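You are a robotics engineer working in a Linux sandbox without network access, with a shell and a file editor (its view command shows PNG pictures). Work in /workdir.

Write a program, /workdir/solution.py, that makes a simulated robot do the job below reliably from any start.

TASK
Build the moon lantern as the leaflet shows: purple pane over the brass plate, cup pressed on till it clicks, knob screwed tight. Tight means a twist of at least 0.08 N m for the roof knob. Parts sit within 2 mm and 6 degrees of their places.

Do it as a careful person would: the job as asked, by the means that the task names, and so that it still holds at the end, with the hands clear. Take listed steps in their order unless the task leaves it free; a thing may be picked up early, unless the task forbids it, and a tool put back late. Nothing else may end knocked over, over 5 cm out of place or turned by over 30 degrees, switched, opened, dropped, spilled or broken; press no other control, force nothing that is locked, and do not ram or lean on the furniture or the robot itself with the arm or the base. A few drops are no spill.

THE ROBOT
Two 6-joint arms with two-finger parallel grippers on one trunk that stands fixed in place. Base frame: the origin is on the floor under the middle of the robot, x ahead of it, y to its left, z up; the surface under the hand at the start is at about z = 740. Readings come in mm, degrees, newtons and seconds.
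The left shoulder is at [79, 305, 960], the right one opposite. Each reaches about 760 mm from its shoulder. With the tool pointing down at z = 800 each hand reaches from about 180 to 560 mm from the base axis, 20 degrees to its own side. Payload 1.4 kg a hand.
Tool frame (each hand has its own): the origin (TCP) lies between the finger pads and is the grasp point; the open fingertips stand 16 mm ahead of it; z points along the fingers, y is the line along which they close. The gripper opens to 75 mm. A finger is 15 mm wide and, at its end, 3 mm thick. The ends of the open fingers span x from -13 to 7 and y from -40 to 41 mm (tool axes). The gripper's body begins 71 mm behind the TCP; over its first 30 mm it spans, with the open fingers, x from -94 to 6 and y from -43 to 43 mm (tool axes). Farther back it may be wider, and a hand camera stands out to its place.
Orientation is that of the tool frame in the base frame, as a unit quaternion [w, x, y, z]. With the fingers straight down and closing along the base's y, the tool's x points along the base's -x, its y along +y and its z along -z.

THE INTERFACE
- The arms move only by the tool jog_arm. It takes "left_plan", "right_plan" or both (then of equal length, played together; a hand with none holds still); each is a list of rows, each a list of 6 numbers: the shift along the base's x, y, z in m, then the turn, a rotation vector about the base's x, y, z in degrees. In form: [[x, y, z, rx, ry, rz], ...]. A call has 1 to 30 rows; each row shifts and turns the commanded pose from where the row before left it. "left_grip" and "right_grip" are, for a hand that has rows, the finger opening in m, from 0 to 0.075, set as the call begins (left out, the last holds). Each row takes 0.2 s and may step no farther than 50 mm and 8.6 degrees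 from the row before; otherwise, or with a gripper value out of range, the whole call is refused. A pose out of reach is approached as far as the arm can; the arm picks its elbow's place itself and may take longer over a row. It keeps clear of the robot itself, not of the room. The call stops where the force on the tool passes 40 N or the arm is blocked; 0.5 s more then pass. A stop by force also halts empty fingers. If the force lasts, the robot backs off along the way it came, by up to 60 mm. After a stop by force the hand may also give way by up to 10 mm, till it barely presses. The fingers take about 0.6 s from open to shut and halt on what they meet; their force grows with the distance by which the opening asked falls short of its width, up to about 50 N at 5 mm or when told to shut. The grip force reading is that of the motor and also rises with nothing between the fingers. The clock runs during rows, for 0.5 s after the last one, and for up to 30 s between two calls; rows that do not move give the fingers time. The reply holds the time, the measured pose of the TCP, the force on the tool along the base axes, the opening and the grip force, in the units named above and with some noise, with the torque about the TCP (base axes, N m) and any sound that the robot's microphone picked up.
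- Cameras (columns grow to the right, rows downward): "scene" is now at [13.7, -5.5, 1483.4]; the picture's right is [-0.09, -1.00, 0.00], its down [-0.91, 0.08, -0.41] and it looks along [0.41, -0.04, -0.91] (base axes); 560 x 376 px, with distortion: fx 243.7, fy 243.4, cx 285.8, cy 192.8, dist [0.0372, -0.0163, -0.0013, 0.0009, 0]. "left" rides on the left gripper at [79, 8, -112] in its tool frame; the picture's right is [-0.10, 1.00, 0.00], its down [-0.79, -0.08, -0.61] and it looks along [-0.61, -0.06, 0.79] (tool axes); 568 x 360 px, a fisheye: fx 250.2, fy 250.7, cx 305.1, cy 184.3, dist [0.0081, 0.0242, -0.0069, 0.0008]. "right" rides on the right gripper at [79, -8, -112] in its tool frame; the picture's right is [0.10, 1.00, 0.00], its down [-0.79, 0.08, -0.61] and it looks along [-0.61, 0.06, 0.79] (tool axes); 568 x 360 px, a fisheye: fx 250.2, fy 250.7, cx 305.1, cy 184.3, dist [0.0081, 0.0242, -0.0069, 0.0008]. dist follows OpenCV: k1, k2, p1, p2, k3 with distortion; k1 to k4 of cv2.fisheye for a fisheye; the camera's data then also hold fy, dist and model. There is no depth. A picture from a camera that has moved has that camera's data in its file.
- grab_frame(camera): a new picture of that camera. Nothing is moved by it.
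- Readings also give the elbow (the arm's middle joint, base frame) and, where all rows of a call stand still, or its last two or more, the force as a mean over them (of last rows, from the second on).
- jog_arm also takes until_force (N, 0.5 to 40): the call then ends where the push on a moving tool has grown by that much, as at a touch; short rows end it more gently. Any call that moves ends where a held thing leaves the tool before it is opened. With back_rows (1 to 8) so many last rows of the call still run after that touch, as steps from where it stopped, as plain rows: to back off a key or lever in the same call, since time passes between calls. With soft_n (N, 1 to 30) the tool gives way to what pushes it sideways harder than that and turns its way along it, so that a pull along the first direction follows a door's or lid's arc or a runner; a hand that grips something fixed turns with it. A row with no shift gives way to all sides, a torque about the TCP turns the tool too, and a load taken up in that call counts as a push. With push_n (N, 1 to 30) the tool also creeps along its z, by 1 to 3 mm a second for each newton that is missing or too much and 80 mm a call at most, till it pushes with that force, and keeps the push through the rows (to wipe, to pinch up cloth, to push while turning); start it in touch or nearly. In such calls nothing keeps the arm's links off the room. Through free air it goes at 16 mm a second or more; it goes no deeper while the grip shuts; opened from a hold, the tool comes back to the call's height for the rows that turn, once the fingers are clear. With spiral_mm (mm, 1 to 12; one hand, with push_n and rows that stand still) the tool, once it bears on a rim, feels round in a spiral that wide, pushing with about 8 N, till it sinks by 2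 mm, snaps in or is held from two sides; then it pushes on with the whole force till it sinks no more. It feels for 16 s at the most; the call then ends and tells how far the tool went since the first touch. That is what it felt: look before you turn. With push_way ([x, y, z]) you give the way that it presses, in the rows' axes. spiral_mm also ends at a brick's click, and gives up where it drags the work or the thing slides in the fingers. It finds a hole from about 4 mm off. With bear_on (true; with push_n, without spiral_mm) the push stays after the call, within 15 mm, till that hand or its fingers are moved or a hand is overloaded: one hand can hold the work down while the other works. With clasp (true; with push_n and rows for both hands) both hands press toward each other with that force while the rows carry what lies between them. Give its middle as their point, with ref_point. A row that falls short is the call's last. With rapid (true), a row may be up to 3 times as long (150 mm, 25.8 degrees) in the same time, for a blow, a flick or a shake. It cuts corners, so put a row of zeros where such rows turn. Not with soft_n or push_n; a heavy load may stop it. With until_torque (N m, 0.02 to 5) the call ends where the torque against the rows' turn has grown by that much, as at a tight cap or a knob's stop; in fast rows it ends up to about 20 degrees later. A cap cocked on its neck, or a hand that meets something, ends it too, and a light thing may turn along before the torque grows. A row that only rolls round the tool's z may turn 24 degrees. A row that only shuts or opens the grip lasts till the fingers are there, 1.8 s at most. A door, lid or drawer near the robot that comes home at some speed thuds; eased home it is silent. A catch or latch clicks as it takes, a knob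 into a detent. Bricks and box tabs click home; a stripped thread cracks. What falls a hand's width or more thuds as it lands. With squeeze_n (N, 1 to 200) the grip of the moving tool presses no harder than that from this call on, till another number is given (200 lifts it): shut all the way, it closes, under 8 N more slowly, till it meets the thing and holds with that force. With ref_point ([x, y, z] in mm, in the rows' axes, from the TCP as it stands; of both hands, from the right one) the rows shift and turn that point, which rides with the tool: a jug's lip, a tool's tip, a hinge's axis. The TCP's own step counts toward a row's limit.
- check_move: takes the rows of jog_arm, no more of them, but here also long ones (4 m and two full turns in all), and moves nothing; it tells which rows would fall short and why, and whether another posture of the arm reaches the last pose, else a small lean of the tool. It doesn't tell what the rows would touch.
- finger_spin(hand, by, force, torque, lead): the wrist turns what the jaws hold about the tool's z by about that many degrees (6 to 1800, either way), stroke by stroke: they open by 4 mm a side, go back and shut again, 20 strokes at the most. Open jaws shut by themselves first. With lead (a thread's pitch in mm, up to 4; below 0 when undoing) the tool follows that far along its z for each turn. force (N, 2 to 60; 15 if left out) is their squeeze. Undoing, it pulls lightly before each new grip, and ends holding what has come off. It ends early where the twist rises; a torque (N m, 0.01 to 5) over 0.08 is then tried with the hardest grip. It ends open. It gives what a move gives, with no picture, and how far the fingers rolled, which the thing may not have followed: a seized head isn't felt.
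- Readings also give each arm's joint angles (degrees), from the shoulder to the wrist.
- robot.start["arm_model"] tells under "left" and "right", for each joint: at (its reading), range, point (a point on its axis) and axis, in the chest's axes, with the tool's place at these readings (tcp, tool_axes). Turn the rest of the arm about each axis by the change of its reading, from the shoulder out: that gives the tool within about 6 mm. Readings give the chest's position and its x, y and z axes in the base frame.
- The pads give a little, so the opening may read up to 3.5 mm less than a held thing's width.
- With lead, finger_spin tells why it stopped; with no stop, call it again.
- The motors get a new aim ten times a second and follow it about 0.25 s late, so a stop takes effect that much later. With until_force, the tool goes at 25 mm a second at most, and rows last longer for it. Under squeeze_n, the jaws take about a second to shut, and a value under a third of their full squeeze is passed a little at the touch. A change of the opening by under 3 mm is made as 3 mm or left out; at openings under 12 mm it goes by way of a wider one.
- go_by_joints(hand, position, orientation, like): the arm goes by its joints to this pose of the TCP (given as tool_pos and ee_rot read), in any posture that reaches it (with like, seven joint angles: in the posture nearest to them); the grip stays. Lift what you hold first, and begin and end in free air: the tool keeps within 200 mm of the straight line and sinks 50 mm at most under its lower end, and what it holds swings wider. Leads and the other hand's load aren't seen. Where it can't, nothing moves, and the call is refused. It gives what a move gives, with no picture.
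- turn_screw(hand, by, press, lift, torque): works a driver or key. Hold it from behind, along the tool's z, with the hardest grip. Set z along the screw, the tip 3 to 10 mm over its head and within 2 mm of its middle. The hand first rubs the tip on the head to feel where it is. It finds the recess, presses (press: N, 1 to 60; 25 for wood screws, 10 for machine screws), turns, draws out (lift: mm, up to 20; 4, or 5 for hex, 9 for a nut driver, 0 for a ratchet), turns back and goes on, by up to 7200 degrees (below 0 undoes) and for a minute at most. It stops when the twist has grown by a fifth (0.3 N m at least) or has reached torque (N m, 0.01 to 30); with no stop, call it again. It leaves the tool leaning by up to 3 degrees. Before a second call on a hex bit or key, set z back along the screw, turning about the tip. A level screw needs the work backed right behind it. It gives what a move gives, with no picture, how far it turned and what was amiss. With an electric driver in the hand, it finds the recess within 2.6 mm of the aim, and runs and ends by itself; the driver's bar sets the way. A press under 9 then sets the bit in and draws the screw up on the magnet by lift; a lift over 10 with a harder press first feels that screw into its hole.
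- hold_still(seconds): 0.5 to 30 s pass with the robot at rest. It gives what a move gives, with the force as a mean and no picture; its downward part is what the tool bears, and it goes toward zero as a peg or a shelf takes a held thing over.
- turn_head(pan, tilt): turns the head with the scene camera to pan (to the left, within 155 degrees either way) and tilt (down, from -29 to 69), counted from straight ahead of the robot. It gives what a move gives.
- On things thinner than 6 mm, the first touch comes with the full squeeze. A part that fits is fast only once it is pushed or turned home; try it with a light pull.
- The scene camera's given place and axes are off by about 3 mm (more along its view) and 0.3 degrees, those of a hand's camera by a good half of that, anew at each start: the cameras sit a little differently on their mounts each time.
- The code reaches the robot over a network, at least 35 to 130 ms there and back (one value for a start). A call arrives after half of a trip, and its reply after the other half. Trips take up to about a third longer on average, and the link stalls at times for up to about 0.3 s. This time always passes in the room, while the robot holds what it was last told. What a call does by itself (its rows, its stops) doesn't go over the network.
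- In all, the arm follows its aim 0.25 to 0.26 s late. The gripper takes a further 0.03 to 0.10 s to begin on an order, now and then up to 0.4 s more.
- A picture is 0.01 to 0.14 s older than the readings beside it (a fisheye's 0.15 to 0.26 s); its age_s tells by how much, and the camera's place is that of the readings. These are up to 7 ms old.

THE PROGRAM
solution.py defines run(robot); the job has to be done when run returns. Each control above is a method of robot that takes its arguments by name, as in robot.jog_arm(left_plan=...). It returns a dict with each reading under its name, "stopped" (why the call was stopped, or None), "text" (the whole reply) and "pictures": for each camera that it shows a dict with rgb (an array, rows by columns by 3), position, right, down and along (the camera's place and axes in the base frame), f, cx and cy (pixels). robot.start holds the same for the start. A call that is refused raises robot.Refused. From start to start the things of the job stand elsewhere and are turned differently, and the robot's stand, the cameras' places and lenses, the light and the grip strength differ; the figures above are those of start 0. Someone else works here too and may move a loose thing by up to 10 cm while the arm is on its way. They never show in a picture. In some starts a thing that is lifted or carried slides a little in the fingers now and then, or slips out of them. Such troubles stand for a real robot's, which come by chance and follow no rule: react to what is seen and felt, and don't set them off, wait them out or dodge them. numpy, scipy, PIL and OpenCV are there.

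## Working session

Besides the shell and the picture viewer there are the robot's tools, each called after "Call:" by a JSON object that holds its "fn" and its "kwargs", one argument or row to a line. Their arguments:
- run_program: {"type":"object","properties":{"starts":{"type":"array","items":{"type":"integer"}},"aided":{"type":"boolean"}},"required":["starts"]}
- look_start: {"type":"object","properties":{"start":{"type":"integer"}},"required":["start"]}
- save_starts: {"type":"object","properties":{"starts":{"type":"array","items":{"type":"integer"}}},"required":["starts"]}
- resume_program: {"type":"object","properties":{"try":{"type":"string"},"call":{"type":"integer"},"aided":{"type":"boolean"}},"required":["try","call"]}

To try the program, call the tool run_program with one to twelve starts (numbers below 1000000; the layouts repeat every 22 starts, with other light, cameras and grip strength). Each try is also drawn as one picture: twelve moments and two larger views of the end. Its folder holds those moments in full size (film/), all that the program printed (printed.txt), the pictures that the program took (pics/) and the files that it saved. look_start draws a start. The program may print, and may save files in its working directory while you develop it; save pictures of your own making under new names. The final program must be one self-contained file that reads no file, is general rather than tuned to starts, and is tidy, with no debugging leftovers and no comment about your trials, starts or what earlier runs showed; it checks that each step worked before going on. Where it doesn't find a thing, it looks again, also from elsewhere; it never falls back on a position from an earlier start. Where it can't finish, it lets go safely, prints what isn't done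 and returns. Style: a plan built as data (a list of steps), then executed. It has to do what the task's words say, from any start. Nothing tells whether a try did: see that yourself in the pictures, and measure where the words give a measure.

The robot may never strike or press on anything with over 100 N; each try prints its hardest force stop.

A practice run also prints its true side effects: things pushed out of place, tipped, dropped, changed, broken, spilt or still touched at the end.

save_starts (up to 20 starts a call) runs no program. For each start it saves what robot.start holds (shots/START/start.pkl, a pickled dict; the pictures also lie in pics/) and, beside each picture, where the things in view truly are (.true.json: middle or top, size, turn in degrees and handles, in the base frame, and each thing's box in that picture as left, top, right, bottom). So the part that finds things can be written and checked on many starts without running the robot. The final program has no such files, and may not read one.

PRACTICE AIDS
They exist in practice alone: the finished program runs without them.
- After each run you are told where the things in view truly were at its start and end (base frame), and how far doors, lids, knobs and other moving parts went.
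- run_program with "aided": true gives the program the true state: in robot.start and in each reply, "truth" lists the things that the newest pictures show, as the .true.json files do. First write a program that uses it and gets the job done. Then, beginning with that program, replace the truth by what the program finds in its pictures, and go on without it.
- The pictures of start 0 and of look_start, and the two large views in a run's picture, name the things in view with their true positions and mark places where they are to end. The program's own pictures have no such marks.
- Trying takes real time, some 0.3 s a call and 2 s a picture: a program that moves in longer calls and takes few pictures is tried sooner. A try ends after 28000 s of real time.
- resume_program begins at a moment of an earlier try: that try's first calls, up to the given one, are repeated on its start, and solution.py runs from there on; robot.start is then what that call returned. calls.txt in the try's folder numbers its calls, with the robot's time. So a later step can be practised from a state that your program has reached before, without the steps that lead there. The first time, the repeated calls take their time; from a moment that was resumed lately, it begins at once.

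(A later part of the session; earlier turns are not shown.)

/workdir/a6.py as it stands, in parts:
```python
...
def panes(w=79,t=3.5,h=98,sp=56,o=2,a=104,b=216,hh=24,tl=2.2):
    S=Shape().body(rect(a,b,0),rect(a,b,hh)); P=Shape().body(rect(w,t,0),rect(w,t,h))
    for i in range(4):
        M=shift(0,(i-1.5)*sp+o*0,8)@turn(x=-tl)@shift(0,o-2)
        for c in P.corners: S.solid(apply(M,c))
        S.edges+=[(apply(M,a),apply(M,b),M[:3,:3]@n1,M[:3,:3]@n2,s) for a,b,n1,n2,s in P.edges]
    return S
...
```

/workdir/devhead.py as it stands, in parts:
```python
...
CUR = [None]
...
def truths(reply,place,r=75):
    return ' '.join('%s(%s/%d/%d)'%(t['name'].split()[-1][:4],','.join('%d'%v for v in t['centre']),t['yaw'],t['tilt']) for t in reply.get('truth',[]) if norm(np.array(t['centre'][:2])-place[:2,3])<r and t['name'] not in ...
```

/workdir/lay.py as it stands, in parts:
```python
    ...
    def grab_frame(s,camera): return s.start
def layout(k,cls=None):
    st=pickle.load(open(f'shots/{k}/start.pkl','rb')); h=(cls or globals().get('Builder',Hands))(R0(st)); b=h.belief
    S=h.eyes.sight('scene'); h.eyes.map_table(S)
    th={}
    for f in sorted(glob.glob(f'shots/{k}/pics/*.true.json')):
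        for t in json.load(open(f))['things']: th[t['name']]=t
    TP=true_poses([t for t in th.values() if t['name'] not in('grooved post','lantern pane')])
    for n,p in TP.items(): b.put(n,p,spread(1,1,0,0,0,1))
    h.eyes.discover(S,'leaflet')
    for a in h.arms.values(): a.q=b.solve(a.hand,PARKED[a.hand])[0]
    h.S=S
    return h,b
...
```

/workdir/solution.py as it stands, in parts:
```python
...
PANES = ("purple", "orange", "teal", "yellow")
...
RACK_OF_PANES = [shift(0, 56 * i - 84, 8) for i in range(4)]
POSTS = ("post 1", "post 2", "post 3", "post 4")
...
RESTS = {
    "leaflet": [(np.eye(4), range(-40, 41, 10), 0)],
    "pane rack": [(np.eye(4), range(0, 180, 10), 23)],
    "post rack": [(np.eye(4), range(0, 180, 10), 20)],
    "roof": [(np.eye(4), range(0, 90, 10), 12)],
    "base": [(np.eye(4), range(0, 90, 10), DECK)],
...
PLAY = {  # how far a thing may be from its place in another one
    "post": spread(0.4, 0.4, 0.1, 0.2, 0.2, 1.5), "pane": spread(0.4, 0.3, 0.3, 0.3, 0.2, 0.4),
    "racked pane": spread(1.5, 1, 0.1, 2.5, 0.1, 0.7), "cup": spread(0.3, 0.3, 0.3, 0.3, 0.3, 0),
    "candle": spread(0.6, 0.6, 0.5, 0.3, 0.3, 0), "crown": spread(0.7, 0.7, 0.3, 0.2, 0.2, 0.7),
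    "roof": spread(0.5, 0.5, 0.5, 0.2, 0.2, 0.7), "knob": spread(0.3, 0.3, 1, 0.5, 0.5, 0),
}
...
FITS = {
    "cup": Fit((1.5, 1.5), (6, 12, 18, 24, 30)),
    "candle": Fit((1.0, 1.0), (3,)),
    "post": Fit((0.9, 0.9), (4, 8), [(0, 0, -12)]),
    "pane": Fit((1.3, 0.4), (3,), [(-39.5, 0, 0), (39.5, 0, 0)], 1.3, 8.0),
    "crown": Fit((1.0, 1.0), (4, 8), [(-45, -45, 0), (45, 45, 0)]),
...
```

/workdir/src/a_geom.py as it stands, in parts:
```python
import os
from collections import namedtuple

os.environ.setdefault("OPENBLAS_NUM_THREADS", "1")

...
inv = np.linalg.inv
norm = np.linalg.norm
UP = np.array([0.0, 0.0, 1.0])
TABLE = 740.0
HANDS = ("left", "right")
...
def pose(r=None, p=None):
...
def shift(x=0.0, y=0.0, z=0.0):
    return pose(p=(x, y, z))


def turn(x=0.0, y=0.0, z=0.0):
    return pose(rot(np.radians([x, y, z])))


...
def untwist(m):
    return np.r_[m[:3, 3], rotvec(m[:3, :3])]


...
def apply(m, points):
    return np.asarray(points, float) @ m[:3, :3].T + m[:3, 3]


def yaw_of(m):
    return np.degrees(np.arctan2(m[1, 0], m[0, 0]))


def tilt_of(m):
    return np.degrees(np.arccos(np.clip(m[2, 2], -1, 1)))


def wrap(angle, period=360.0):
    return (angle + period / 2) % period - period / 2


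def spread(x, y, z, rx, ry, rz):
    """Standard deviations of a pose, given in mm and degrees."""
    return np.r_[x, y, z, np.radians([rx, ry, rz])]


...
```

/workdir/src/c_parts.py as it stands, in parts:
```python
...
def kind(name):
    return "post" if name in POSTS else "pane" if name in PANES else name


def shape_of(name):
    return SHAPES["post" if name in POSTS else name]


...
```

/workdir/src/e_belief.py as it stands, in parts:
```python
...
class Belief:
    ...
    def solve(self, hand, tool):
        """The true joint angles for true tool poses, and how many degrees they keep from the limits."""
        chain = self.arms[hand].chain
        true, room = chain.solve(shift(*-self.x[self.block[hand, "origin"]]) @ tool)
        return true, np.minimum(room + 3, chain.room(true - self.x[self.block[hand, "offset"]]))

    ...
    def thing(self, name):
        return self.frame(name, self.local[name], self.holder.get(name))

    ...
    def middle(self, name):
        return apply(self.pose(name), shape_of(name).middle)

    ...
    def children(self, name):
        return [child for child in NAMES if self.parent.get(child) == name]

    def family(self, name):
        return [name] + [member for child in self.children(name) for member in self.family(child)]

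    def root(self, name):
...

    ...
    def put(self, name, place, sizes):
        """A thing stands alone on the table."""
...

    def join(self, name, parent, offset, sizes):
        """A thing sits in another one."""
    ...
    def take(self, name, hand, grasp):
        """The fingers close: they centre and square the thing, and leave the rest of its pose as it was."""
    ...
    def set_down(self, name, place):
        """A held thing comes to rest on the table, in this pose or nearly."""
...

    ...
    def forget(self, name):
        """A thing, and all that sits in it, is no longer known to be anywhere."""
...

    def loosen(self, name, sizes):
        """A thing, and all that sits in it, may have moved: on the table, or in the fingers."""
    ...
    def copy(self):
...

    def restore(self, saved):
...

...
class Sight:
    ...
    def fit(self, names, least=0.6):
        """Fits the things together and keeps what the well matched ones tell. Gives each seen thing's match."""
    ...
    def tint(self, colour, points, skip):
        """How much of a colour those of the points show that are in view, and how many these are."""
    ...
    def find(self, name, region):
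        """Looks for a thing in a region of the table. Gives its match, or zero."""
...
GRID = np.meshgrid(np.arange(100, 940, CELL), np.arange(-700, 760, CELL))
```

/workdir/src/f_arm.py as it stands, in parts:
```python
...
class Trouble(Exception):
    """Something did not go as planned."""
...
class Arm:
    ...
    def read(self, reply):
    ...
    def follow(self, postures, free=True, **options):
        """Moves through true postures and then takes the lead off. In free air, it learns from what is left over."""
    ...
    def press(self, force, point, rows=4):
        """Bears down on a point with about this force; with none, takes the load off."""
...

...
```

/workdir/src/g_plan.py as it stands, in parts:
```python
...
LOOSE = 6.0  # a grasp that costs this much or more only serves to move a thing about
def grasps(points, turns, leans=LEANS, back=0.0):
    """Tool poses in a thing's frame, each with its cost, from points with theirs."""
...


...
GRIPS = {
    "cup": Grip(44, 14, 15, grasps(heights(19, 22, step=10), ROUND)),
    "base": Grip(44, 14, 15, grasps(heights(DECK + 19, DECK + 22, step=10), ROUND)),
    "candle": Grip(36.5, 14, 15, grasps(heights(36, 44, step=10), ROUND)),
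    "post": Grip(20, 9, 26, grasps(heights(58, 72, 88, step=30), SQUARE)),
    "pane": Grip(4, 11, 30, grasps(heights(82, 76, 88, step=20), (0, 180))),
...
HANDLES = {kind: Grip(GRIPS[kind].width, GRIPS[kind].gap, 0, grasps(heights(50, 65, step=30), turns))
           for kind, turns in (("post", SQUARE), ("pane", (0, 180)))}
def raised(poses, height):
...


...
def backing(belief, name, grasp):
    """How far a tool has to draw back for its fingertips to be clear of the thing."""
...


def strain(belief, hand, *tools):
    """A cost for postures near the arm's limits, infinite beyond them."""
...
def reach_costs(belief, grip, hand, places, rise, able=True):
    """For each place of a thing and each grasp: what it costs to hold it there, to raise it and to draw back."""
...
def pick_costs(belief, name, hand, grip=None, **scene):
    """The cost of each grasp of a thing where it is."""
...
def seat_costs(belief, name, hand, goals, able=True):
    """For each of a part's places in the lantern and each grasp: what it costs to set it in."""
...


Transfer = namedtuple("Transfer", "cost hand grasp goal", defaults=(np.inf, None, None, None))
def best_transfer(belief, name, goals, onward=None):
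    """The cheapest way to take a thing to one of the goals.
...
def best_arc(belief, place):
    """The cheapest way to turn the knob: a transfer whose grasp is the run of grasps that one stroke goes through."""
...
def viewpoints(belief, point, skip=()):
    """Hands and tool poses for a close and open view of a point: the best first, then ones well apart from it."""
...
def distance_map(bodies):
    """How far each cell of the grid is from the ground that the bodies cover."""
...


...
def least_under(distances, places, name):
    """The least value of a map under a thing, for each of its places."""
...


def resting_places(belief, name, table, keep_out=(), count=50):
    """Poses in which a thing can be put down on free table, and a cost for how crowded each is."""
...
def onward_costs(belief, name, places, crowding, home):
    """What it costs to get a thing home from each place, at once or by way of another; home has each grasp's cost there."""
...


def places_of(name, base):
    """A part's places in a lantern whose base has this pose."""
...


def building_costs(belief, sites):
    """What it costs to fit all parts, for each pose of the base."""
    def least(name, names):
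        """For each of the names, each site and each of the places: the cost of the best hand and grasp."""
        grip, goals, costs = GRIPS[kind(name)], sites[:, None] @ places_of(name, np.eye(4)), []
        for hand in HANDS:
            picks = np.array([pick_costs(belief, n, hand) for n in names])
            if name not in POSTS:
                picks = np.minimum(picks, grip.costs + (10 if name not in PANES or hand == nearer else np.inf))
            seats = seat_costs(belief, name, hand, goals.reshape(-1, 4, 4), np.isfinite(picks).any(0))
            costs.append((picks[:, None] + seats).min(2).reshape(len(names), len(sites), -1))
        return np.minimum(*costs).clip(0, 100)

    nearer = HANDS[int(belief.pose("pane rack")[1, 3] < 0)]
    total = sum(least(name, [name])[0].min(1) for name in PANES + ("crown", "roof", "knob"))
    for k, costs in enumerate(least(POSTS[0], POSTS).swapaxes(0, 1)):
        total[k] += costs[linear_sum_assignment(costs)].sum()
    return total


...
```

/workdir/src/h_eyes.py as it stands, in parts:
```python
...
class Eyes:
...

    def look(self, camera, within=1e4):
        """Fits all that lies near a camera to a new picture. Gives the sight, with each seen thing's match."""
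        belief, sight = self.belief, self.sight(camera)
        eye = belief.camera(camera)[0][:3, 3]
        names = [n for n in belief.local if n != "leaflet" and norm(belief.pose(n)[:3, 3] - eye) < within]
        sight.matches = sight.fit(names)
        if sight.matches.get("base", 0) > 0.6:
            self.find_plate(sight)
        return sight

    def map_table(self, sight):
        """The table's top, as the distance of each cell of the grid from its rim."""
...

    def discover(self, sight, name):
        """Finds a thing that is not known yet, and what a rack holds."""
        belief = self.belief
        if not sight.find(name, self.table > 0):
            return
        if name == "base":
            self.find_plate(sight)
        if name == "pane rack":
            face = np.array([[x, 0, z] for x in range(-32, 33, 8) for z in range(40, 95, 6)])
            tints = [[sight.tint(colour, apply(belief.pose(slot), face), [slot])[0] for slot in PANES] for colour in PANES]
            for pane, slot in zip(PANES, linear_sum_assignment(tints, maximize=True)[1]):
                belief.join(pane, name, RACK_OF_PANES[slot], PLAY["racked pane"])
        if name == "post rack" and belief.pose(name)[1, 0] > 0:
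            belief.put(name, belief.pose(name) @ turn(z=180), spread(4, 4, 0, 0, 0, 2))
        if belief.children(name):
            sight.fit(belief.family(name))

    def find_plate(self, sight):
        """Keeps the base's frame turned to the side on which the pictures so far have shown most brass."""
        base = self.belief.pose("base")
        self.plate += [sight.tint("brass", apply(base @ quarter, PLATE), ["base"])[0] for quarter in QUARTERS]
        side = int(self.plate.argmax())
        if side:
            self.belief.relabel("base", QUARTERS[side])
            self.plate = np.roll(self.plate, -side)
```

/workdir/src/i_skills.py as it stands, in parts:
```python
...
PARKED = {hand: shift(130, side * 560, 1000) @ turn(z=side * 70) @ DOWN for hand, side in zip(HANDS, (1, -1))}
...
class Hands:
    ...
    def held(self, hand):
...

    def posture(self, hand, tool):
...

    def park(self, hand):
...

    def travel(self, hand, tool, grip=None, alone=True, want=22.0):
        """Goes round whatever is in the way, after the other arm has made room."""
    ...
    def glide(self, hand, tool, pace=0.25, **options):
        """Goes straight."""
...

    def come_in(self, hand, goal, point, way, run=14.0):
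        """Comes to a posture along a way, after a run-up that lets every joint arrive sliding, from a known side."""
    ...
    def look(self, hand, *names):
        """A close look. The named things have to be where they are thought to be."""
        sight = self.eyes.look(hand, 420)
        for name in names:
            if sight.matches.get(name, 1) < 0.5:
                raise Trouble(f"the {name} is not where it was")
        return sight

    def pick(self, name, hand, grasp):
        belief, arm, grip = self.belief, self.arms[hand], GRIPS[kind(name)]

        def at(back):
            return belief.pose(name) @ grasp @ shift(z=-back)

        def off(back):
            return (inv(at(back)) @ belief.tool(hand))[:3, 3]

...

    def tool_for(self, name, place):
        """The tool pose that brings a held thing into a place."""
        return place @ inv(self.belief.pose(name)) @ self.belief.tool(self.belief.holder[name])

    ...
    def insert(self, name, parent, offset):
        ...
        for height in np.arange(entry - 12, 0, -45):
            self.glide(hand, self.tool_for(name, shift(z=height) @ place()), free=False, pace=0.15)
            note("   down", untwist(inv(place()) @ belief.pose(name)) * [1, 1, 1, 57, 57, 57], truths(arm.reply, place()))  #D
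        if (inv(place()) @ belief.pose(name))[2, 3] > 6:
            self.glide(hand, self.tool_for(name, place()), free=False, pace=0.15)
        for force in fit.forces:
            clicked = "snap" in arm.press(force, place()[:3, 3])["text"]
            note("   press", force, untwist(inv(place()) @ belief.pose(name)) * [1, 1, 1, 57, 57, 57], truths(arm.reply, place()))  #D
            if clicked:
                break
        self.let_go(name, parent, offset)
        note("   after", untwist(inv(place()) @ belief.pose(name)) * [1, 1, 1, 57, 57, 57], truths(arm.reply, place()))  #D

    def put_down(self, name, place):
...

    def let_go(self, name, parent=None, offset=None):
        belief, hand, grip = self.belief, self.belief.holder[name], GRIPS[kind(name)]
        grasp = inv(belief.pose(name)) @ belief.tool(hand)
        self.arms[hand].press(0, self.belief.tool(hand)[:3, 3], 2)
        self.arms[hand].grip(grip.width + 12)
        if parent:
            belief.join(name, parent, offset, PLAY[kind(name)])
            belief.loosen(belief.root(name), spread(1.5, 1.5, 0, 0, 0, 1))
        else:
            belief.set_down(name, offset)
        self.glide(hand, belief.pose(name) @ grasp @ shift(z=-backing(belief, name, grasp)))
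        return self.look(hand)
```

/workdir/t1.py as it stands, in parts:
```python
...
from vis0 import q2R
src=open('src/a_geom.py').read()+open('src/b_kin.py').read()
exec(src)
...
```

```bash
cd /workdir && cat > ed.py <<'E'
def edit(p,*pairs):
    s=open(p).read()
    for a,b in zip(pairs[::2],pairs[1::2]):
        assert s.count(a)==1,(p,s.count(a),a)
        s=s.replace(a,b)
    open(p,'w').write(s)
def between(p,a,b,new):
    s=open(p).read(); i=s.index(a); j=s.index(b,i+1) if b else len(s); open(p,'w').write(s[:i]+new+s[j:])
E
python - <<'E'
from ed import *
between('src/g_plan.py','def building_costs',None,'''def free_seats(belief, name):
    """Which of a part's places no other part has taken."""
    parent, offsets = SEATS[name]
    taken = [belief.seat[n][0][:3, 3] for n in belief.children(parent) if kind(n) == kind(name) and n != name]
    return np.array([all(norm(offset[:3, 3] - other) > 10 for other in taken) for offset in offsets])


def fitting_costs(belief, names, sites):
    """For each of some like parts, each pose of the base and each place in it: the cost of the best hand and grasp.

    A grasp that is not to be had where the part is counts as dear, as the part or its rack can be moved first."""
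    grip, goals, costs = GRIPS[kind(names[0])], sites[:, None] @ places_of(names[0], np.eye(4)), []
    for hand in HANDS:
        nearer = (belief.pose(names[0])[1, 3] > 0) == (hand == "left")
        detour = 4 if names[0] in RESTS else 10 if nearer else np.inf
        picks = np.array([np.minimum(pick_costs(belief, name, hand), grip.costs + detour) for name in names])
        seats = seat_costs(belief, names[0], hand, goals.reshape(-1, 4, 4), np.isfinite(picks).any(0))
        costs.append((picks[:, None] + seats).min(2).reshape(len(names), len(sites), -1))
    return np.where(free_seats(belief, names[0]), np.minimum(*costs).clip(0, 100), 1000)


def building_costs(belief, names, sites):
    """What it costs to fit these parts, for each pose of the base."""
    total, posts = np.zeros(len(sites)), [name for name in names if name in POSTS]
    for name in set(names) - set(posts):
        total += fitting_costs(belief, [name], sites)[0].min(1)
    if posts:
        total += [costs[linear_sum_assignment(costs)].sum() for costs in fitting_costs(belief, posts, sites).swapaxes(0, 1)]
    return total


def clearing_costs(belief, name, places, table):
    """What it costs to stand a thing in each place: fixtures and the table's rim forbid, loose parts have to go first."""
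    rim = least_under(table, places, name)
    costs = np.where(rim > 0, 10 / rim.clip(4, 40), np.inf)
    for other in set(belief.local) - set(belief.parent) - {name}:
        gap = least_under(distance_map([(belief.pose(other), shape_of(other))]), places, name)
        fixed = other in FIXTURES or other == "base"
        costs += np.where(gap > 10, 40 / gap.clip(4, 80), np.inf) if fixed else np.interp(gap, [15, 60], [3, 0])
    return costs


def lantern_sites(belief, table, parts):
    """The better poses for the base, its present one first, with what each costs to clear and to build on."""
    here, yaws = belief.pose("base"), range(-45, 45, 15)
    spots = [shift(x, y, TABLE) for x in range(300, 480, 15) for y in range(-150, 151, 20)]
    sites = np.array([here] + [spot @ turn(z=yaw_of(here) + yaw) for spot in spots for yaw in yaws])
    costs = clearing_costs(belief, "base", sites, table) + np.abs(sites[:, 1, 3]) / 100
    costs[0] = min(costs[0], 10) - 3
    costs += np.repeat([best_arc(belief, places_of("knob", spot)[0]).cost for spot in [here] + spots], [1] + [len(yaws)] * len(spots))
    chosen = np.r_[0, 1 + np.argsort(costs[1:])[:200]]
    return sites[chosen], costs[chosen] + building_costs(belief, parts, sites[chosen])


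NUDGES = [(shift(size * np.cos(a), size * np.sin(a)), turn(z=yaw), size / 40 + abs(yaw) / 25) for yaw in (0, -12, 12, -23, 23)
          for size, a in [(0, 0)] + [(size, a) for size in (20, 38) for a in np.radians([90, 135, 180, 225, 270])]]


def best_nudge(belief, name, rack, home, table):
    """Where, not far from its home, a rack is best slid to for a thing to come within reach, and the gain."""
    saved, base = belief.copy(), belief.pose("base")[None]
    places = np.array([belief.pose(rack)] + [move @ home @ spin for move, spin, _ in NUDGES])
    costs = clearing_costs(belief, rack, places, table) + np.array([0] + [1 + cost for _, _, cost in NUDGES])
    costs[0] = min(costs[0], 10)
    for k in np.flatnonzero(np.isfinite(costs)):
        belief.put(rack, places[k], np.zeros(6))
        if name in belief.children(rack):
            costs[k] += building_costs(belief, belief.children(rack), base)[0]
        else:
            costs[k] += 2 * min(20, *[pick_costs(belief, name, hand).min() for hand in HANDS])
    belief.restore(saved)
    return places[costs.argmin()], costs[0] - costs.min()


def best_handle(belief, rack, place):
    """The best way to slide a rack to a place by a part that stands in it; the transfer's goal is that part."""
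    best = Transfer()
    for name in belief.children(rack):
        grip, seat = HANDLES[kind(name)], belief.seat[name][0]
        for hand in HANDS:
            costs = pick_costs(belief, name, hand, grip) + reach_costs(belief, grip, hand, (place @ seat)[None], 0)[0]
            if costs.min() + norm(seat[:2, 3]) / 40 < best.cost:
                best = Transfer(costs.min() + norm(seat[:2, 3]) / 40, hand, grip.poses[costs.argmin()], name)
    return best
''')
between('src/h_eyes.py','    def discover','    def find_plate','''    def discover(self, sight, name, region):
        """Finds a thing in a region of the table, and in which order a rack holds its panes. Tells whether it did."""
        belief, new = self.belief, name not in self.belief.local
        if not sight.find(name, region & (self.table > 0)):
            return False
        if name == "base":
            self.plate *= 0
            self.find_plate(sight)
        if name == "pane rack" and new:
            face = np.array([[x, 0, z] for x in range(-32, 33, 8) for z in range(40, 95, 6)])
            tints = [[sight.tint(colour, apply(belief.pose(slot), face), [slot])[0] for slot in PANES] for colour in PANES]
            for pane, slot in zip(PANES, linear_sum_assignment(tints, maximize=True)[1]):
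                belief.join(pane, name, RACK_OF_PANES[slot], PLAY["racked pane"])
        if name == "post rack" and new and belief.pose(name)[1, 0] > 0:
            belief.put(name, belief.pose(name) @ turn(z=180), spread(4, 4, 0, 0, 0, 2))
        if belief.children(name):
            sight.fit(belief.family(name))
        return True

''')
between('src/i_skills.py','    def pick(','    def tool_for','''    def reach(self, name, hand, grasp):
        """Brings the open fingers round a thing."""
        belief, grip = self.belief, GRIPS[kind(name)]

        def at(back):
            return belief.pose(name) @ grasp @ shift(z=-back)

        def off(back):
            return (inv(at(back)) @ belief.tool(hand))[:3, 3]

        back = backing(belief, name, grasp)
        self.travel(hand, at(back + 10), grip=grip.width + 2 * grip.gap)
        self.look(hand, name)
        note("pick", name, off(back + 10))  #D
        if norm(off(back)[:2]) > 4:
            self.glide(hand, at(back - 4))
            self.look(hand, name)
        self.glide(hand, at(12))
        self.look(hand, name)
        for _ in range(4):
            self.come_in(hand, self.posture(hand, at(0)), at(0)[:3, 3], at(0)[:3, 2], 12)
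            note("  at", off(0))  #D
            if norm(off(0)) < 2.2:
                break
        self.look(hand, name)

    def holds(self, name, hand):
        """Whether the fingers stand as far apart as the thing is wide."""
        return -3 < self.arms[hand].width + 1 - GRIPS[kind(name)].width < (11 if name == "knob" else 3)

    def close_on(self, name, hand):
        self.arms[hand].grip(0, squeeze_n=200)
        note("  width", self.arms[hand].width)  #D
        if not self.holds(name, hand):
            raise Trouble(f"the fingers missed the {name}")

    def open_from(self, name, hand):
        arm = self.arms[hand]
        arm.press(0, self.belief.tool(hand)[:3, 3], 2)
        arm.grip(max(arm.width + 1, GRIPS[kind(name)].width) + 12)

    def draw_back(self, name, hand):
        tool = self.belief.tool(hand)
        self.glide(hand, tool @ shift(z=-backing(self.belief, name, inv(self.belief.pose(name)) @ tool)))

    def pick(self, name, hand, grasp):
        belief = self.belief
        self.reach(name, hand, grasp)
        self.close_on(name, hand)
        belief.take(name, hand, grasp)
        self.glide(hand, shift(z=GRIPS[kind(name)].lift) @ belief.tool(hand))
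        belief.loosen(name, spread(0.7, 0, 0.7, 0.3, 1.5, 0.3))
        self.look(hand, name)

    def slide(self, rack, place):
        """Draws a rack over the table by a part that stands in it."""
        belief = self.belief
        _, hand, grasp, name = best_handle(belief, rack, place)
        if not hand:
            raise Trouble(f"the {rack} cannot be moved")
        self.reach(name, hand, grasp)
        self.close_on(name, hand)
        before = inv(belief.tool(hand)) @ belief.pose(rack)
        self.glide(hand, place @ inv(before), pace=0.12, free=False)
        self.open_from(name, hand)
        after = belief.tool(hand) @ before @ belief.seat[name][0]
        belief.put(rack, shift(*after[:2, 3], TABLE) @ turn(z=yaw_of(after)) @ shift(z=belief.seat[name][0][2, 3])
                   @ inv(belief.seat[name][0]), spread(4, 4, 0, 0, 0, 3))
        self.look(hand)
        self.draw_back(name, hand)
        self.look(hand, rack)
        note("  slid", untwist(inv(place) @ belief.pose(rack)) * [1, 1, 1, 57, 57, 57])  #D

''')
between('src/i_skills.py','    def let_go',None,'''    def let_go(self, name, parent=None, offset=None):
        belief, hand = self.belief, self.belief.holder[name]
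        self.open_from(name, hand)
        if parent:
            belief.join(name, parent, offset, PLAY[kind(name)])
            belief.loosen(belief.root(name), spread(1.5, 1.5, 0, 0, 0, 1))
        else:
            belief.set_down(name, offset)
        self.draw_back(name, hand)
        self.look(hand, name)

    def stroke(self, name, hand, arc):
        """Takes a new grip on the knob and turns it through a run of grasps. Tells whether it resisted."""
        belief, arm = self.belief, self.arms[hand]
        yaw = yaw_of(belief.pose("roof"))
        self.close_on(name, hand)
        try:
            reply = arm.follow(belief.solve(hand, shift(z=-1) @ arc[1:])[0], False, pace=0.6 if len(arc) > 6 else 0.2, until_torque=0.12)
        except Trouble:
            reply = arm.reply
        self.open_from(name, hand)
        belief.loosen("base", spread(1.5, 1.5, 0, 0, 0, 8))
        self.look(hand, name)
        twisted, followed = reply[hand + "_ft_torque"][2], wrap(yaw - yaw_of(belief.pose("roof")))
        note("  stroke", len(arc), twisted, followed, reply["stopped"], truths(reply, belief.pose(name), 20))  #D
        return bool(reply["stopped"]) or twisted > 0.17 or followed > 2.5
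''')
edit('src/i_skills.py','''            if clicked:
                break
''','''            if clicked:
                break
        if name == "cup" and not clicked:
            raise Trouble("the cup does not click")
''','''            if sight.matches.get(name, 1) < 0.5:
                raise Trouble(f"the {name} is not where it was")''','''            if sight.matches.get(name, 1) < 0.42:
                raise Trouble(f"the {name} is not where it was")''')
open('src/j_build.py','w').write('''

# ---------------------------------------------------------------- the job

HEAD_VIEWS = ((0, 62), (25, 52), (-25, 52))
FIRST_VIEWS = [(hand, shift(x, side * y, z) @ turn(z=side * yaw) @ turn(y=lean)) for hand, side in zip(HANDS, (1, -1))
               for x, y, z, yaw, lean in ((330, 380, 970, 15, 175), (360, 110, 960, -25, 168))]
SEARCH_POINTS = np.array([[x, y, TABLE + 70] for x in (290, 520) for y in (0, 220, -220, 440, -440)])
ANYWHERE = np.ones(GRID[0].shape, bool)


def around(point, radius):
    return np.hypot(GRID[0] - point[0], GRID[1] - point[1]) < radius


class Builder(Hands):
    """The steps of the job. Each one can be begun again after a trouble."""

    def __init__(self, robot):
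        super().__init__(robot)
        self.homes, self.turned = {}, 0.0

    # ---- finding

    def outlooks(self, points):
        """Names one camera after another, each brought to where it has a new view of the table."""
        for hand in HANDS:
            self.stand_by(hand)
        for pan, tilt in HEAD_VIEWS:
            self.robot.turn_head(pan=pan, tilt=tilt)
            yield "scene"
        for point in points:
            for hand, tool in islice(viewpoints(self.belief, point, self.belief.holder), 1):
                self.travel(hand, tool, want=40)
                yield hand

    def stand_by(self, hand):
        if self.held(hand):
            tool = self.belief.tool(hand)
            self.travel(hand, shift(*([340, 260 * self.arms[hand].chain.side, 950] - tool[:3, 3])) @ tool)
        else:
            self.park(hand)

    def locate(self, name):
        """Finds a thing anew, wherever it is on the table."""
        last = [self.belief.middle(name) + 70 * UP] if name in self.belief.local else []
        for camera in self.outlooks([*last, *SEARCH_POINTS]):
            if self.eyes.discover(self.eyes.look(camera, skip=self.belief.family(name)), name, ANYWHERE):
                note("LOCATED", name, camera, self.belief.middle(name))  #D
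                return
        raise Trouble(f"the {name} is nowhere to be seen")

    def inspect(self, name):
        """Finds from close by how a thing lies."""
        belief = self.belief
        for hand, tool in islice(viewpoints(belief, belief.middle(name), belief.family(name)), 3):
            self.travel(hand, tool)
            if self.eyes.discover(self.eyes.look(hand, 420, belief.family(name)), name, around(belief.middle(name), 60)):
                note("inspected", name, belief.pose(name)[:3, 2], [t for t in truths(self.arms[hand].reply, belief.pose(name), 30).split()])  #D
                return
        raise Trouble(f"the {name} is not where it was")

    def survey(self, _):
        """Finds all things from the head, and then learns the arms' errors from how the hands' cameras see them."""
        belief, eyes = self.belief, self.eyes

        def discover_all(sight):
            for name in RESTS:
                if name not in belief.local:
                    eyes.discover(sight, name, ANYWHERE)

        for camera in self.outlooks([]):
            sight = eyes.look(camera)
            if eyes.table is None:
                eyes.map_table(sight)
            discover_all(sight)
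            if all(name in belief.local for name in RESTS):
                break
        for hand, tool in FIRST_VIEWS:
            self.travel(hand, tool, want=40)
            discover_all(eyes.look(hand))
        for name in RESTS:
            if name not in belief.local and name != "leaflet":
                self.locate(name)
        self.homes = {rack: belief.pose(rack) for rack in FIXTURES[1:]}

    # ---- making things reachable

    def relay(self, name, site, keep_out, beat=np.inf):
        """Puts a loose part down where it is easier to take to the lantern, unless that costs more than beat."""
        belief = self.belief
        places, crowding = resting_places(belief, name, self.eyes.table, keep_out)
        home = [seat_costs(belief, name, hand, places_of(name, site)).min(0) for hand in HANDS]
        transfer = best_transfer(belief, name, places, onward_costs(belief, name, places, crowding, home))
        note("RELAY", name, transfer.cost, transfer.hand, transfer.hand and places[transfer.goal][:3, 3], "beat", beat)  #D
        if transfer.cost + 1 >= beat:
            return False
        self.pick(name, transfer.hand, transfer.grasp)
        self.put_down(name, places[transfer.goal])
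        return True

    def clear(self, name, place, site):
        """Sets aside the loose parts that are in the way of a thing's new place, or of the lantern that will stand there."""
        belief, body = self.belief, (place, LANTERN if name == "base" else shape_of(name))
        for other in SEATS:
            if other not in belief.parent:
                gap = least_under(distance_map([body]), belief.pose(other)[None], other)[0]
                shut_in = gap < 90 and name == "base" and other != "candle" and min(
                    pick_costs(belief, other, hand, skip=belief.family(name), extra=[body]).min() for hand in HANDS) > LOOSE
                if gap < 15 or shut_in:
                    if other == "knob":
                        self.inspect(other)
                    if not self.relay(other, site, [body, (site, LANTERN)]) and gap < 8:
                        raise Trouble(f"the {other} cannot be set aside")

    def nudge(self, name):
        """Slides a rack a little, if that brings a thing within reach."""
        belief = self.belief
        racks = [belief.parent[name]] if name in belief.parent else [rack for rack in self.homes if belief.children(rack)]
        options = [(*best_nudge(belief, name, rack, self.homes[rack], self.eyes.table), rack) for rack in racks]
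        for place, gain, rack in sorted(options, key=lambda option: -option[1])[:1]:
            note("NUDGE", rack, gain, untwist(inv(belief.pose(rack)) @ place) * [1, 1, 1, 57, 57, 57])  #D
            if gain > 1:
                self.clear(rack, place, belief.pose("base"))
                self.slide(rack, place)
                return True
        return False

    def site(self, name):
        """Carries the base, by its cup, to where both arms can work on it."""
        belief = self.belief
        sites, costs = lantern_sites(belief, self.eyes.table, [part for part in SEATS if "base" != belief.root(part)])
        k = costs.argmin()
        note("SITE", costs[0], costs[k], sites[k][:3, 3], yaw_of(sites[k]))  #D
        self.clear(name, sites[k], sites[k])
        if k:
            near = np.flatnonzero((norm(sites[:, :2, 3] - sites[k][:2, 3], axis=1) < 1) & (costs < costs[k] + 1))
            transfer = best_transfer(belief, name, sites[near], costs[near])
            if not transfer.hand:
                raise Trouble("the base cannot be carried")
            self.pick(name, transfer.hand, transfer.grasp)
            self.put_down(name, sites[near[transfer.goal]])

    # ---- building

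    def seats_for(self, name):
        """A part's free places. A post is given the socket that leaves good ones for the others."""
        belief, offsets = self.belief, SEATS[name][1]
        if name not in POSTS or name in belief.holder:
            return offsets[free_seats(belief, name)]
        posts = [name] + [post for post in POSTS if post != name and belief.root(post) != "base"]
        return offsets[linear_sum_assignment(fitting_costs(belief, posts, belief.pose("base")[None])[:, 0])[1][:1]]

    def fetch(self, name):
        """Takes a part up in a grasp that suits one of its places, and gives that place."""
        belief = self.belief
        for _ in range(5):
            if name == "knob":
                self.inspect(name)
            offsets, base = self.seats_for(name), belief.pose("base")
            transfer = best_transfer(belief, name, belief.pose(SEATS[name][0]) @ offsets)
            note("PLAN", name, transfer.cost, transfer.hand, transfer.hand and 180 - tilt_of(transfer.grasp))  #D
            if name in belief.parent:
                mates = belief.children(belief.parent[name])
                dear = transfer.cost > 10 or building_costs(belief, mates, base[None])[0] > 9 + 1.5 * len(mates)
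                if dear and self.nudge(name):
                    continue
            elif transfer.cost > LOOSE and (self.relay(name, base, [(base, LANTERN)], transfer.cost)
                                            or not transfer.hand and self.nudge(name)):
                continue
            if transfer.hand:
                self.pick(name, transfer.hand, transfer.grasp)
                return offsets[transfer.goal]
            break
        raise Trouble(f"the {name} is out of reach")

    def mount(self, name):
        belief, parent = self.belief, SEATS[name][0]
        if belief.parent.get(name) != parent:
            self.insert(name, parent, self.held_seat(name) if name in belief.holder else self.fetch(name))

    def held_seat(self, name):
        belief, hand, offsets = self.belief, self.belief.holder[name], self.seats_for(name)
        tools = belief.pose(SEATS[name][0]) @ offsets @ inv(belief.pose(name)) @ belief.tool(hand)
        return offsets[strain(belief, hand, tools, raised(tools, FITS[kind(name)].entry + 20)).argmin()]

    def tighten(self, name):
        """Turns the knob down in long strokes, then in short ones until it has resisted twice."""
        belief = self.belief
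        cost, hand, arc, _ = best_arc(belief, shift(*belief.pose(name)[:3, 3]))
        if not hand:
            raise Trouble("the knob is out of reach")
        note("ARC", cost, hand, len(arc))  #D
        self.reach(name, hand, inv(belief.pose(name)) @ shift(*belief.pose(name)[:3, 3]) @ arc[0])
        at, firm = 0, 0
        while firm < 2:
            left = 360 * THREAD / PITCH - self.turned
            if left < -720:
                raise Trouble("the knob does not get tight")
            count = int(np.clip(left / 10 - 3, 3, len(arc) - 1))
            first = min(at, len(arc) - 1 - count)
            tools = shift(*belief.pose(name)[:3, 3]) @ arc
            if first < at:
                self.arms[hand].follow(belief.solve(hand, tools[first:at][::-1])[0], pace=0.9)
            if norm((belief.tool(hand) - tools[first])[:3, 3]) > 3.5:
                self.come_in(hand, self.posture(hand, tools[first]), tools[first][:3, 3], -UP, 10)
            resisted = self.stroke(name, hand, tools[first:first + count + 1])
            at = int(norm((tools - belief.tool(hand))[:, :3, :3], axis=(1, 2)).argmin())
            self.turned += 10 * (at - first)
            firm += resisted and left < 360
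            belief.join(name, "roof", shift(z=CHIMNEY + max(THREAD - PITCH * self.turned / 360, 0)), PLAY[name])
        self.draw_back(name, hand)

    def finish(self, _):
        for hand in HANDS:
            self.park(hand)

    # ---- after a trouble

    def recover(self):
        """Gets the hands clear, and finds again whatever is not seen where it was."""
        belief = self.belief
        for hand, arm in self.arms.items():
            name, tool = self.held(hand), belief.tool(hand)
            if name and not self.holds(name, hand):
                belief.forget(name)
            if self.held(hand):
                self.glide(hand, shift(z=25) @ tool, free=False)
            elif norm(tool[:3, 3] - PARKED[hand][:3, 3]) > 60:
                arm.grip(min(arm.width + 16, 75) if arm.reply[hand + "_gripper_force"] > 3 else arm.width)
                self.glide(hand, tool @ shift(z=-45), free=False)
        camera = next(self.outlooks([]))
        roots = [name for name in RESTS if name != "leaflet" and name not in belief.parent and name not in belief.holder]
        for name in roots:
            if name in belief.local:
                belief.loosen(name, spread(2, 2, 0, 0, 0, 1))
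        matches = self.eyes.look(camera).matches
        note("RECOVER", {n: round(matches.get(n, -1), 2) for n in roots})  #D
        for name in roots:
            if name not in belief.local or matches.get(name, 1) < 0.6:
                self.locate(name)


PLAN = [
    (Builder.survey, "parts"),
    (Builder.mount, "cup"),
    (Builder.site, "base"),
    (Builder.mount, "candle"),
    *[(Builder.mount, post) for post in POSTS],
    *[(Builder.mount, pane) for pane in ("purple", "orange", "yellow", "teal")],
    (Builder.mount, "crown"),
    (Builder.mount, "roof"),
    (Builder.mount, "knob"),
    (Builder.tighten, "knob"),
    (Builder.finish, "lantern"),
]
ATTEMPTS = 4


def carry_out(builder, plan):
    """Works through the plan. Gives the steps that are left undone."""
    for index, (step, name) in enumerate(plan):
        for attempt in range(ATTEMPTS):
            try:
                if attempt:
                    builder.recover()
                step(builder, name)
                mark(f"{step.__name__} {name}")  #D
                break
            except (Trouble, builder.robot.Refused) as trouble:
                note("TROUBLE", trouble, truths(builder.arms["left"].reply, np.eye(4), 0))  #D
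                print(f"{step.__name__} {name}: {trouble}")
        else:
            return plan[index:]
    return []


def run(robot):
    builder = Builder(robot)
    undone = carry_out(builder, PLAN)
    print("Not done: " + ", ".join(f"{step.__name__} {name}" for step, name in undone) if undone else "The lantern is built.")
''')
edit('src/a_geom.py','from collections import namedtuple\n','from collections import namedtuple\nfrom itertools import islice\n')
edit('src/h_eyes.py','def look(self, camera, within=1e4):','def look(self, camera, within=1e4, skip=()):','if n != "leaflet" and norm','if n not in ("leaflet", *skip) and norm')
E
cat > x8.py <<'E'
exec(open('/workdir/xlib.py').read())
def main(robot):
    h=CUR[0]=Builder(robot); undone=carry_out(h,PLAN); print('undone',len(undone))
E
cat > t18.py <<'E'
# offline dry run of the planning side: skills are replaced by belief updates
from lay import *
import builtins
class Dry(Builder):
    def pick(s,name,hand,grasp): s.belief.parent.pop(name,None); s.last=(hand,grasp)
    def put_down(s,name,place): s.belief.put(name,place,spread(1,1,0,0,0,1))
    def insert(s,name,parent,off): s.belief.join(name,parent,off,PLAY[kind(name)])
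    def slide(s,rack,place):
        r=best_handle(s.belief,rack,place); note('slide',r.cost,r.hand,r.goal); s.belief.put(rack,place,spread(1,1,0,0,0,1))
    def inspect(s,name): pass
    def recover(s): raise SystemExit
def mark(t): pass
for k in map(int,sys.argv[1:]) if sys.argv[1:] else range(22):
    h,b=layout(k,Dry); h.homes={r:b.pose(r) for r in FIXTURES[1:]}; h.robot.Refused=Trouble; out=[]; t=time.time()
    def note(*a):
        a=[np.round(x).astype(int).tolist() if isinstance(x,np.ndarray) else round(float(x),1) if isinstance(x,float) else x for x in a]
        out.append('%s:%s%s'%(a[1][:2],a[2],(a[3] or '-')[0]) if a[0]=='PLAN' else '<'+' '.join(map(str,a))+'>')
    try: carry_out(h,PLAN[1:-2])
    except SystemExit: out.append('FAILED')
    print(k,'%.0fs'%(time.time()-t),' '.join(out),flush=True)
E
sed -i 's/^def layout(k,cls=None):/def layout(k,cls=None):/; s/h.eyes.discover(S,.leaflet.)/h.eyes.discover(S,"leaflet",ANYWHERE)/' lay.py
(python t18.py 0 1 2 3 4 5 6 7 8 9 10 > o1.txt 2>&1 & python t18.py 11 12 13 14 15 16 17 18 19 20 21 > o2.txt 2>&1; wait); cat o1.txt o2.txt
```

```text
PLAN cup 1.95 right 10.0
Traceback (most recent call last):
  File "/workdir/t18.py", line 18, in <module>
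    try: carry_out(h,PLAN[1:-2])
         ~~~~~~~~~^^^^^^^^^^^^^^
  File "/workdir/src/j_build.py", line 268, in carry_out
    mark(f"{step.__name__} {name}")  #D
    ~~~~^^^^^^^^^^^^^^^^^^^^^^^^^^^
  File "<string>", line 34, in mark
  File "<string>", line 20, in state
AttributeError: 'NoneType' object has no attribute 'belief'
PLAN cup 2.39 left 20.0
Traceback (most recent call last):
  File "/workdir/t18.py", line 18, in <module>
    try: carry_out(h,PLAN[1:-2])
         ~~~~~~~~~^^^^^^^^^^^^^^
  File "/workdir/src/j_build.py", line 268, in carry_out
    mark(f"{step.__name__} {name}")  #D
    ~~~~^^^^^^^^^^^^^^^^^^^^^^^^^^^
  File "<string>", line 34, in mark
  File "<string>", line 20, in state
AttributeError: 'NoneType' object has no attribute 'belief'
```

```bash
cd /workdir && ls && wc -l src/*.py
```

```text
a1.pkl
a1.py
a2.pkl
a2.py
a3.py
a4.py
a5.py
a6.py
a7.py
a8.py
crop.py
dev.py
devhead.py
e6.py
e7.py
ed.py
explib.py
fr.py
fr2.py
fr3.py
fr4.py
jl.py
kin.py
lay.py
mk.py
mont.py
o1.txt
o2.txt
pics
runs
shots
show.py
solution.py
src
st
start0
t1.py
t10.py
t11.py
t12.py
t13.py
t14.py
t15.py
t16.py
t17.py
t18.py
t2.pkl
t2.py
t3.py
t4.py
t5.py
t6.pkl
t6.py
t7.pkl
t7.py
t8.py
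t9.py
v
vis0.py
vis1.py
x1.py
x2.py
x3.py
x4.py
x5.py
x6.py
x7.py
x8.py
xlib.py
   206 src/a_geom.py
    77 src/b_kin.py
   165 src/c_parts.py
   155 src/d_picture.py
   416 src/e_belief.py
   101 src/f_arm.py
   374 src/g_plan.py
    68 src/h_eyes.py
   291 src/i_skills.py
   281 src/j_build.py
  2134 total
```

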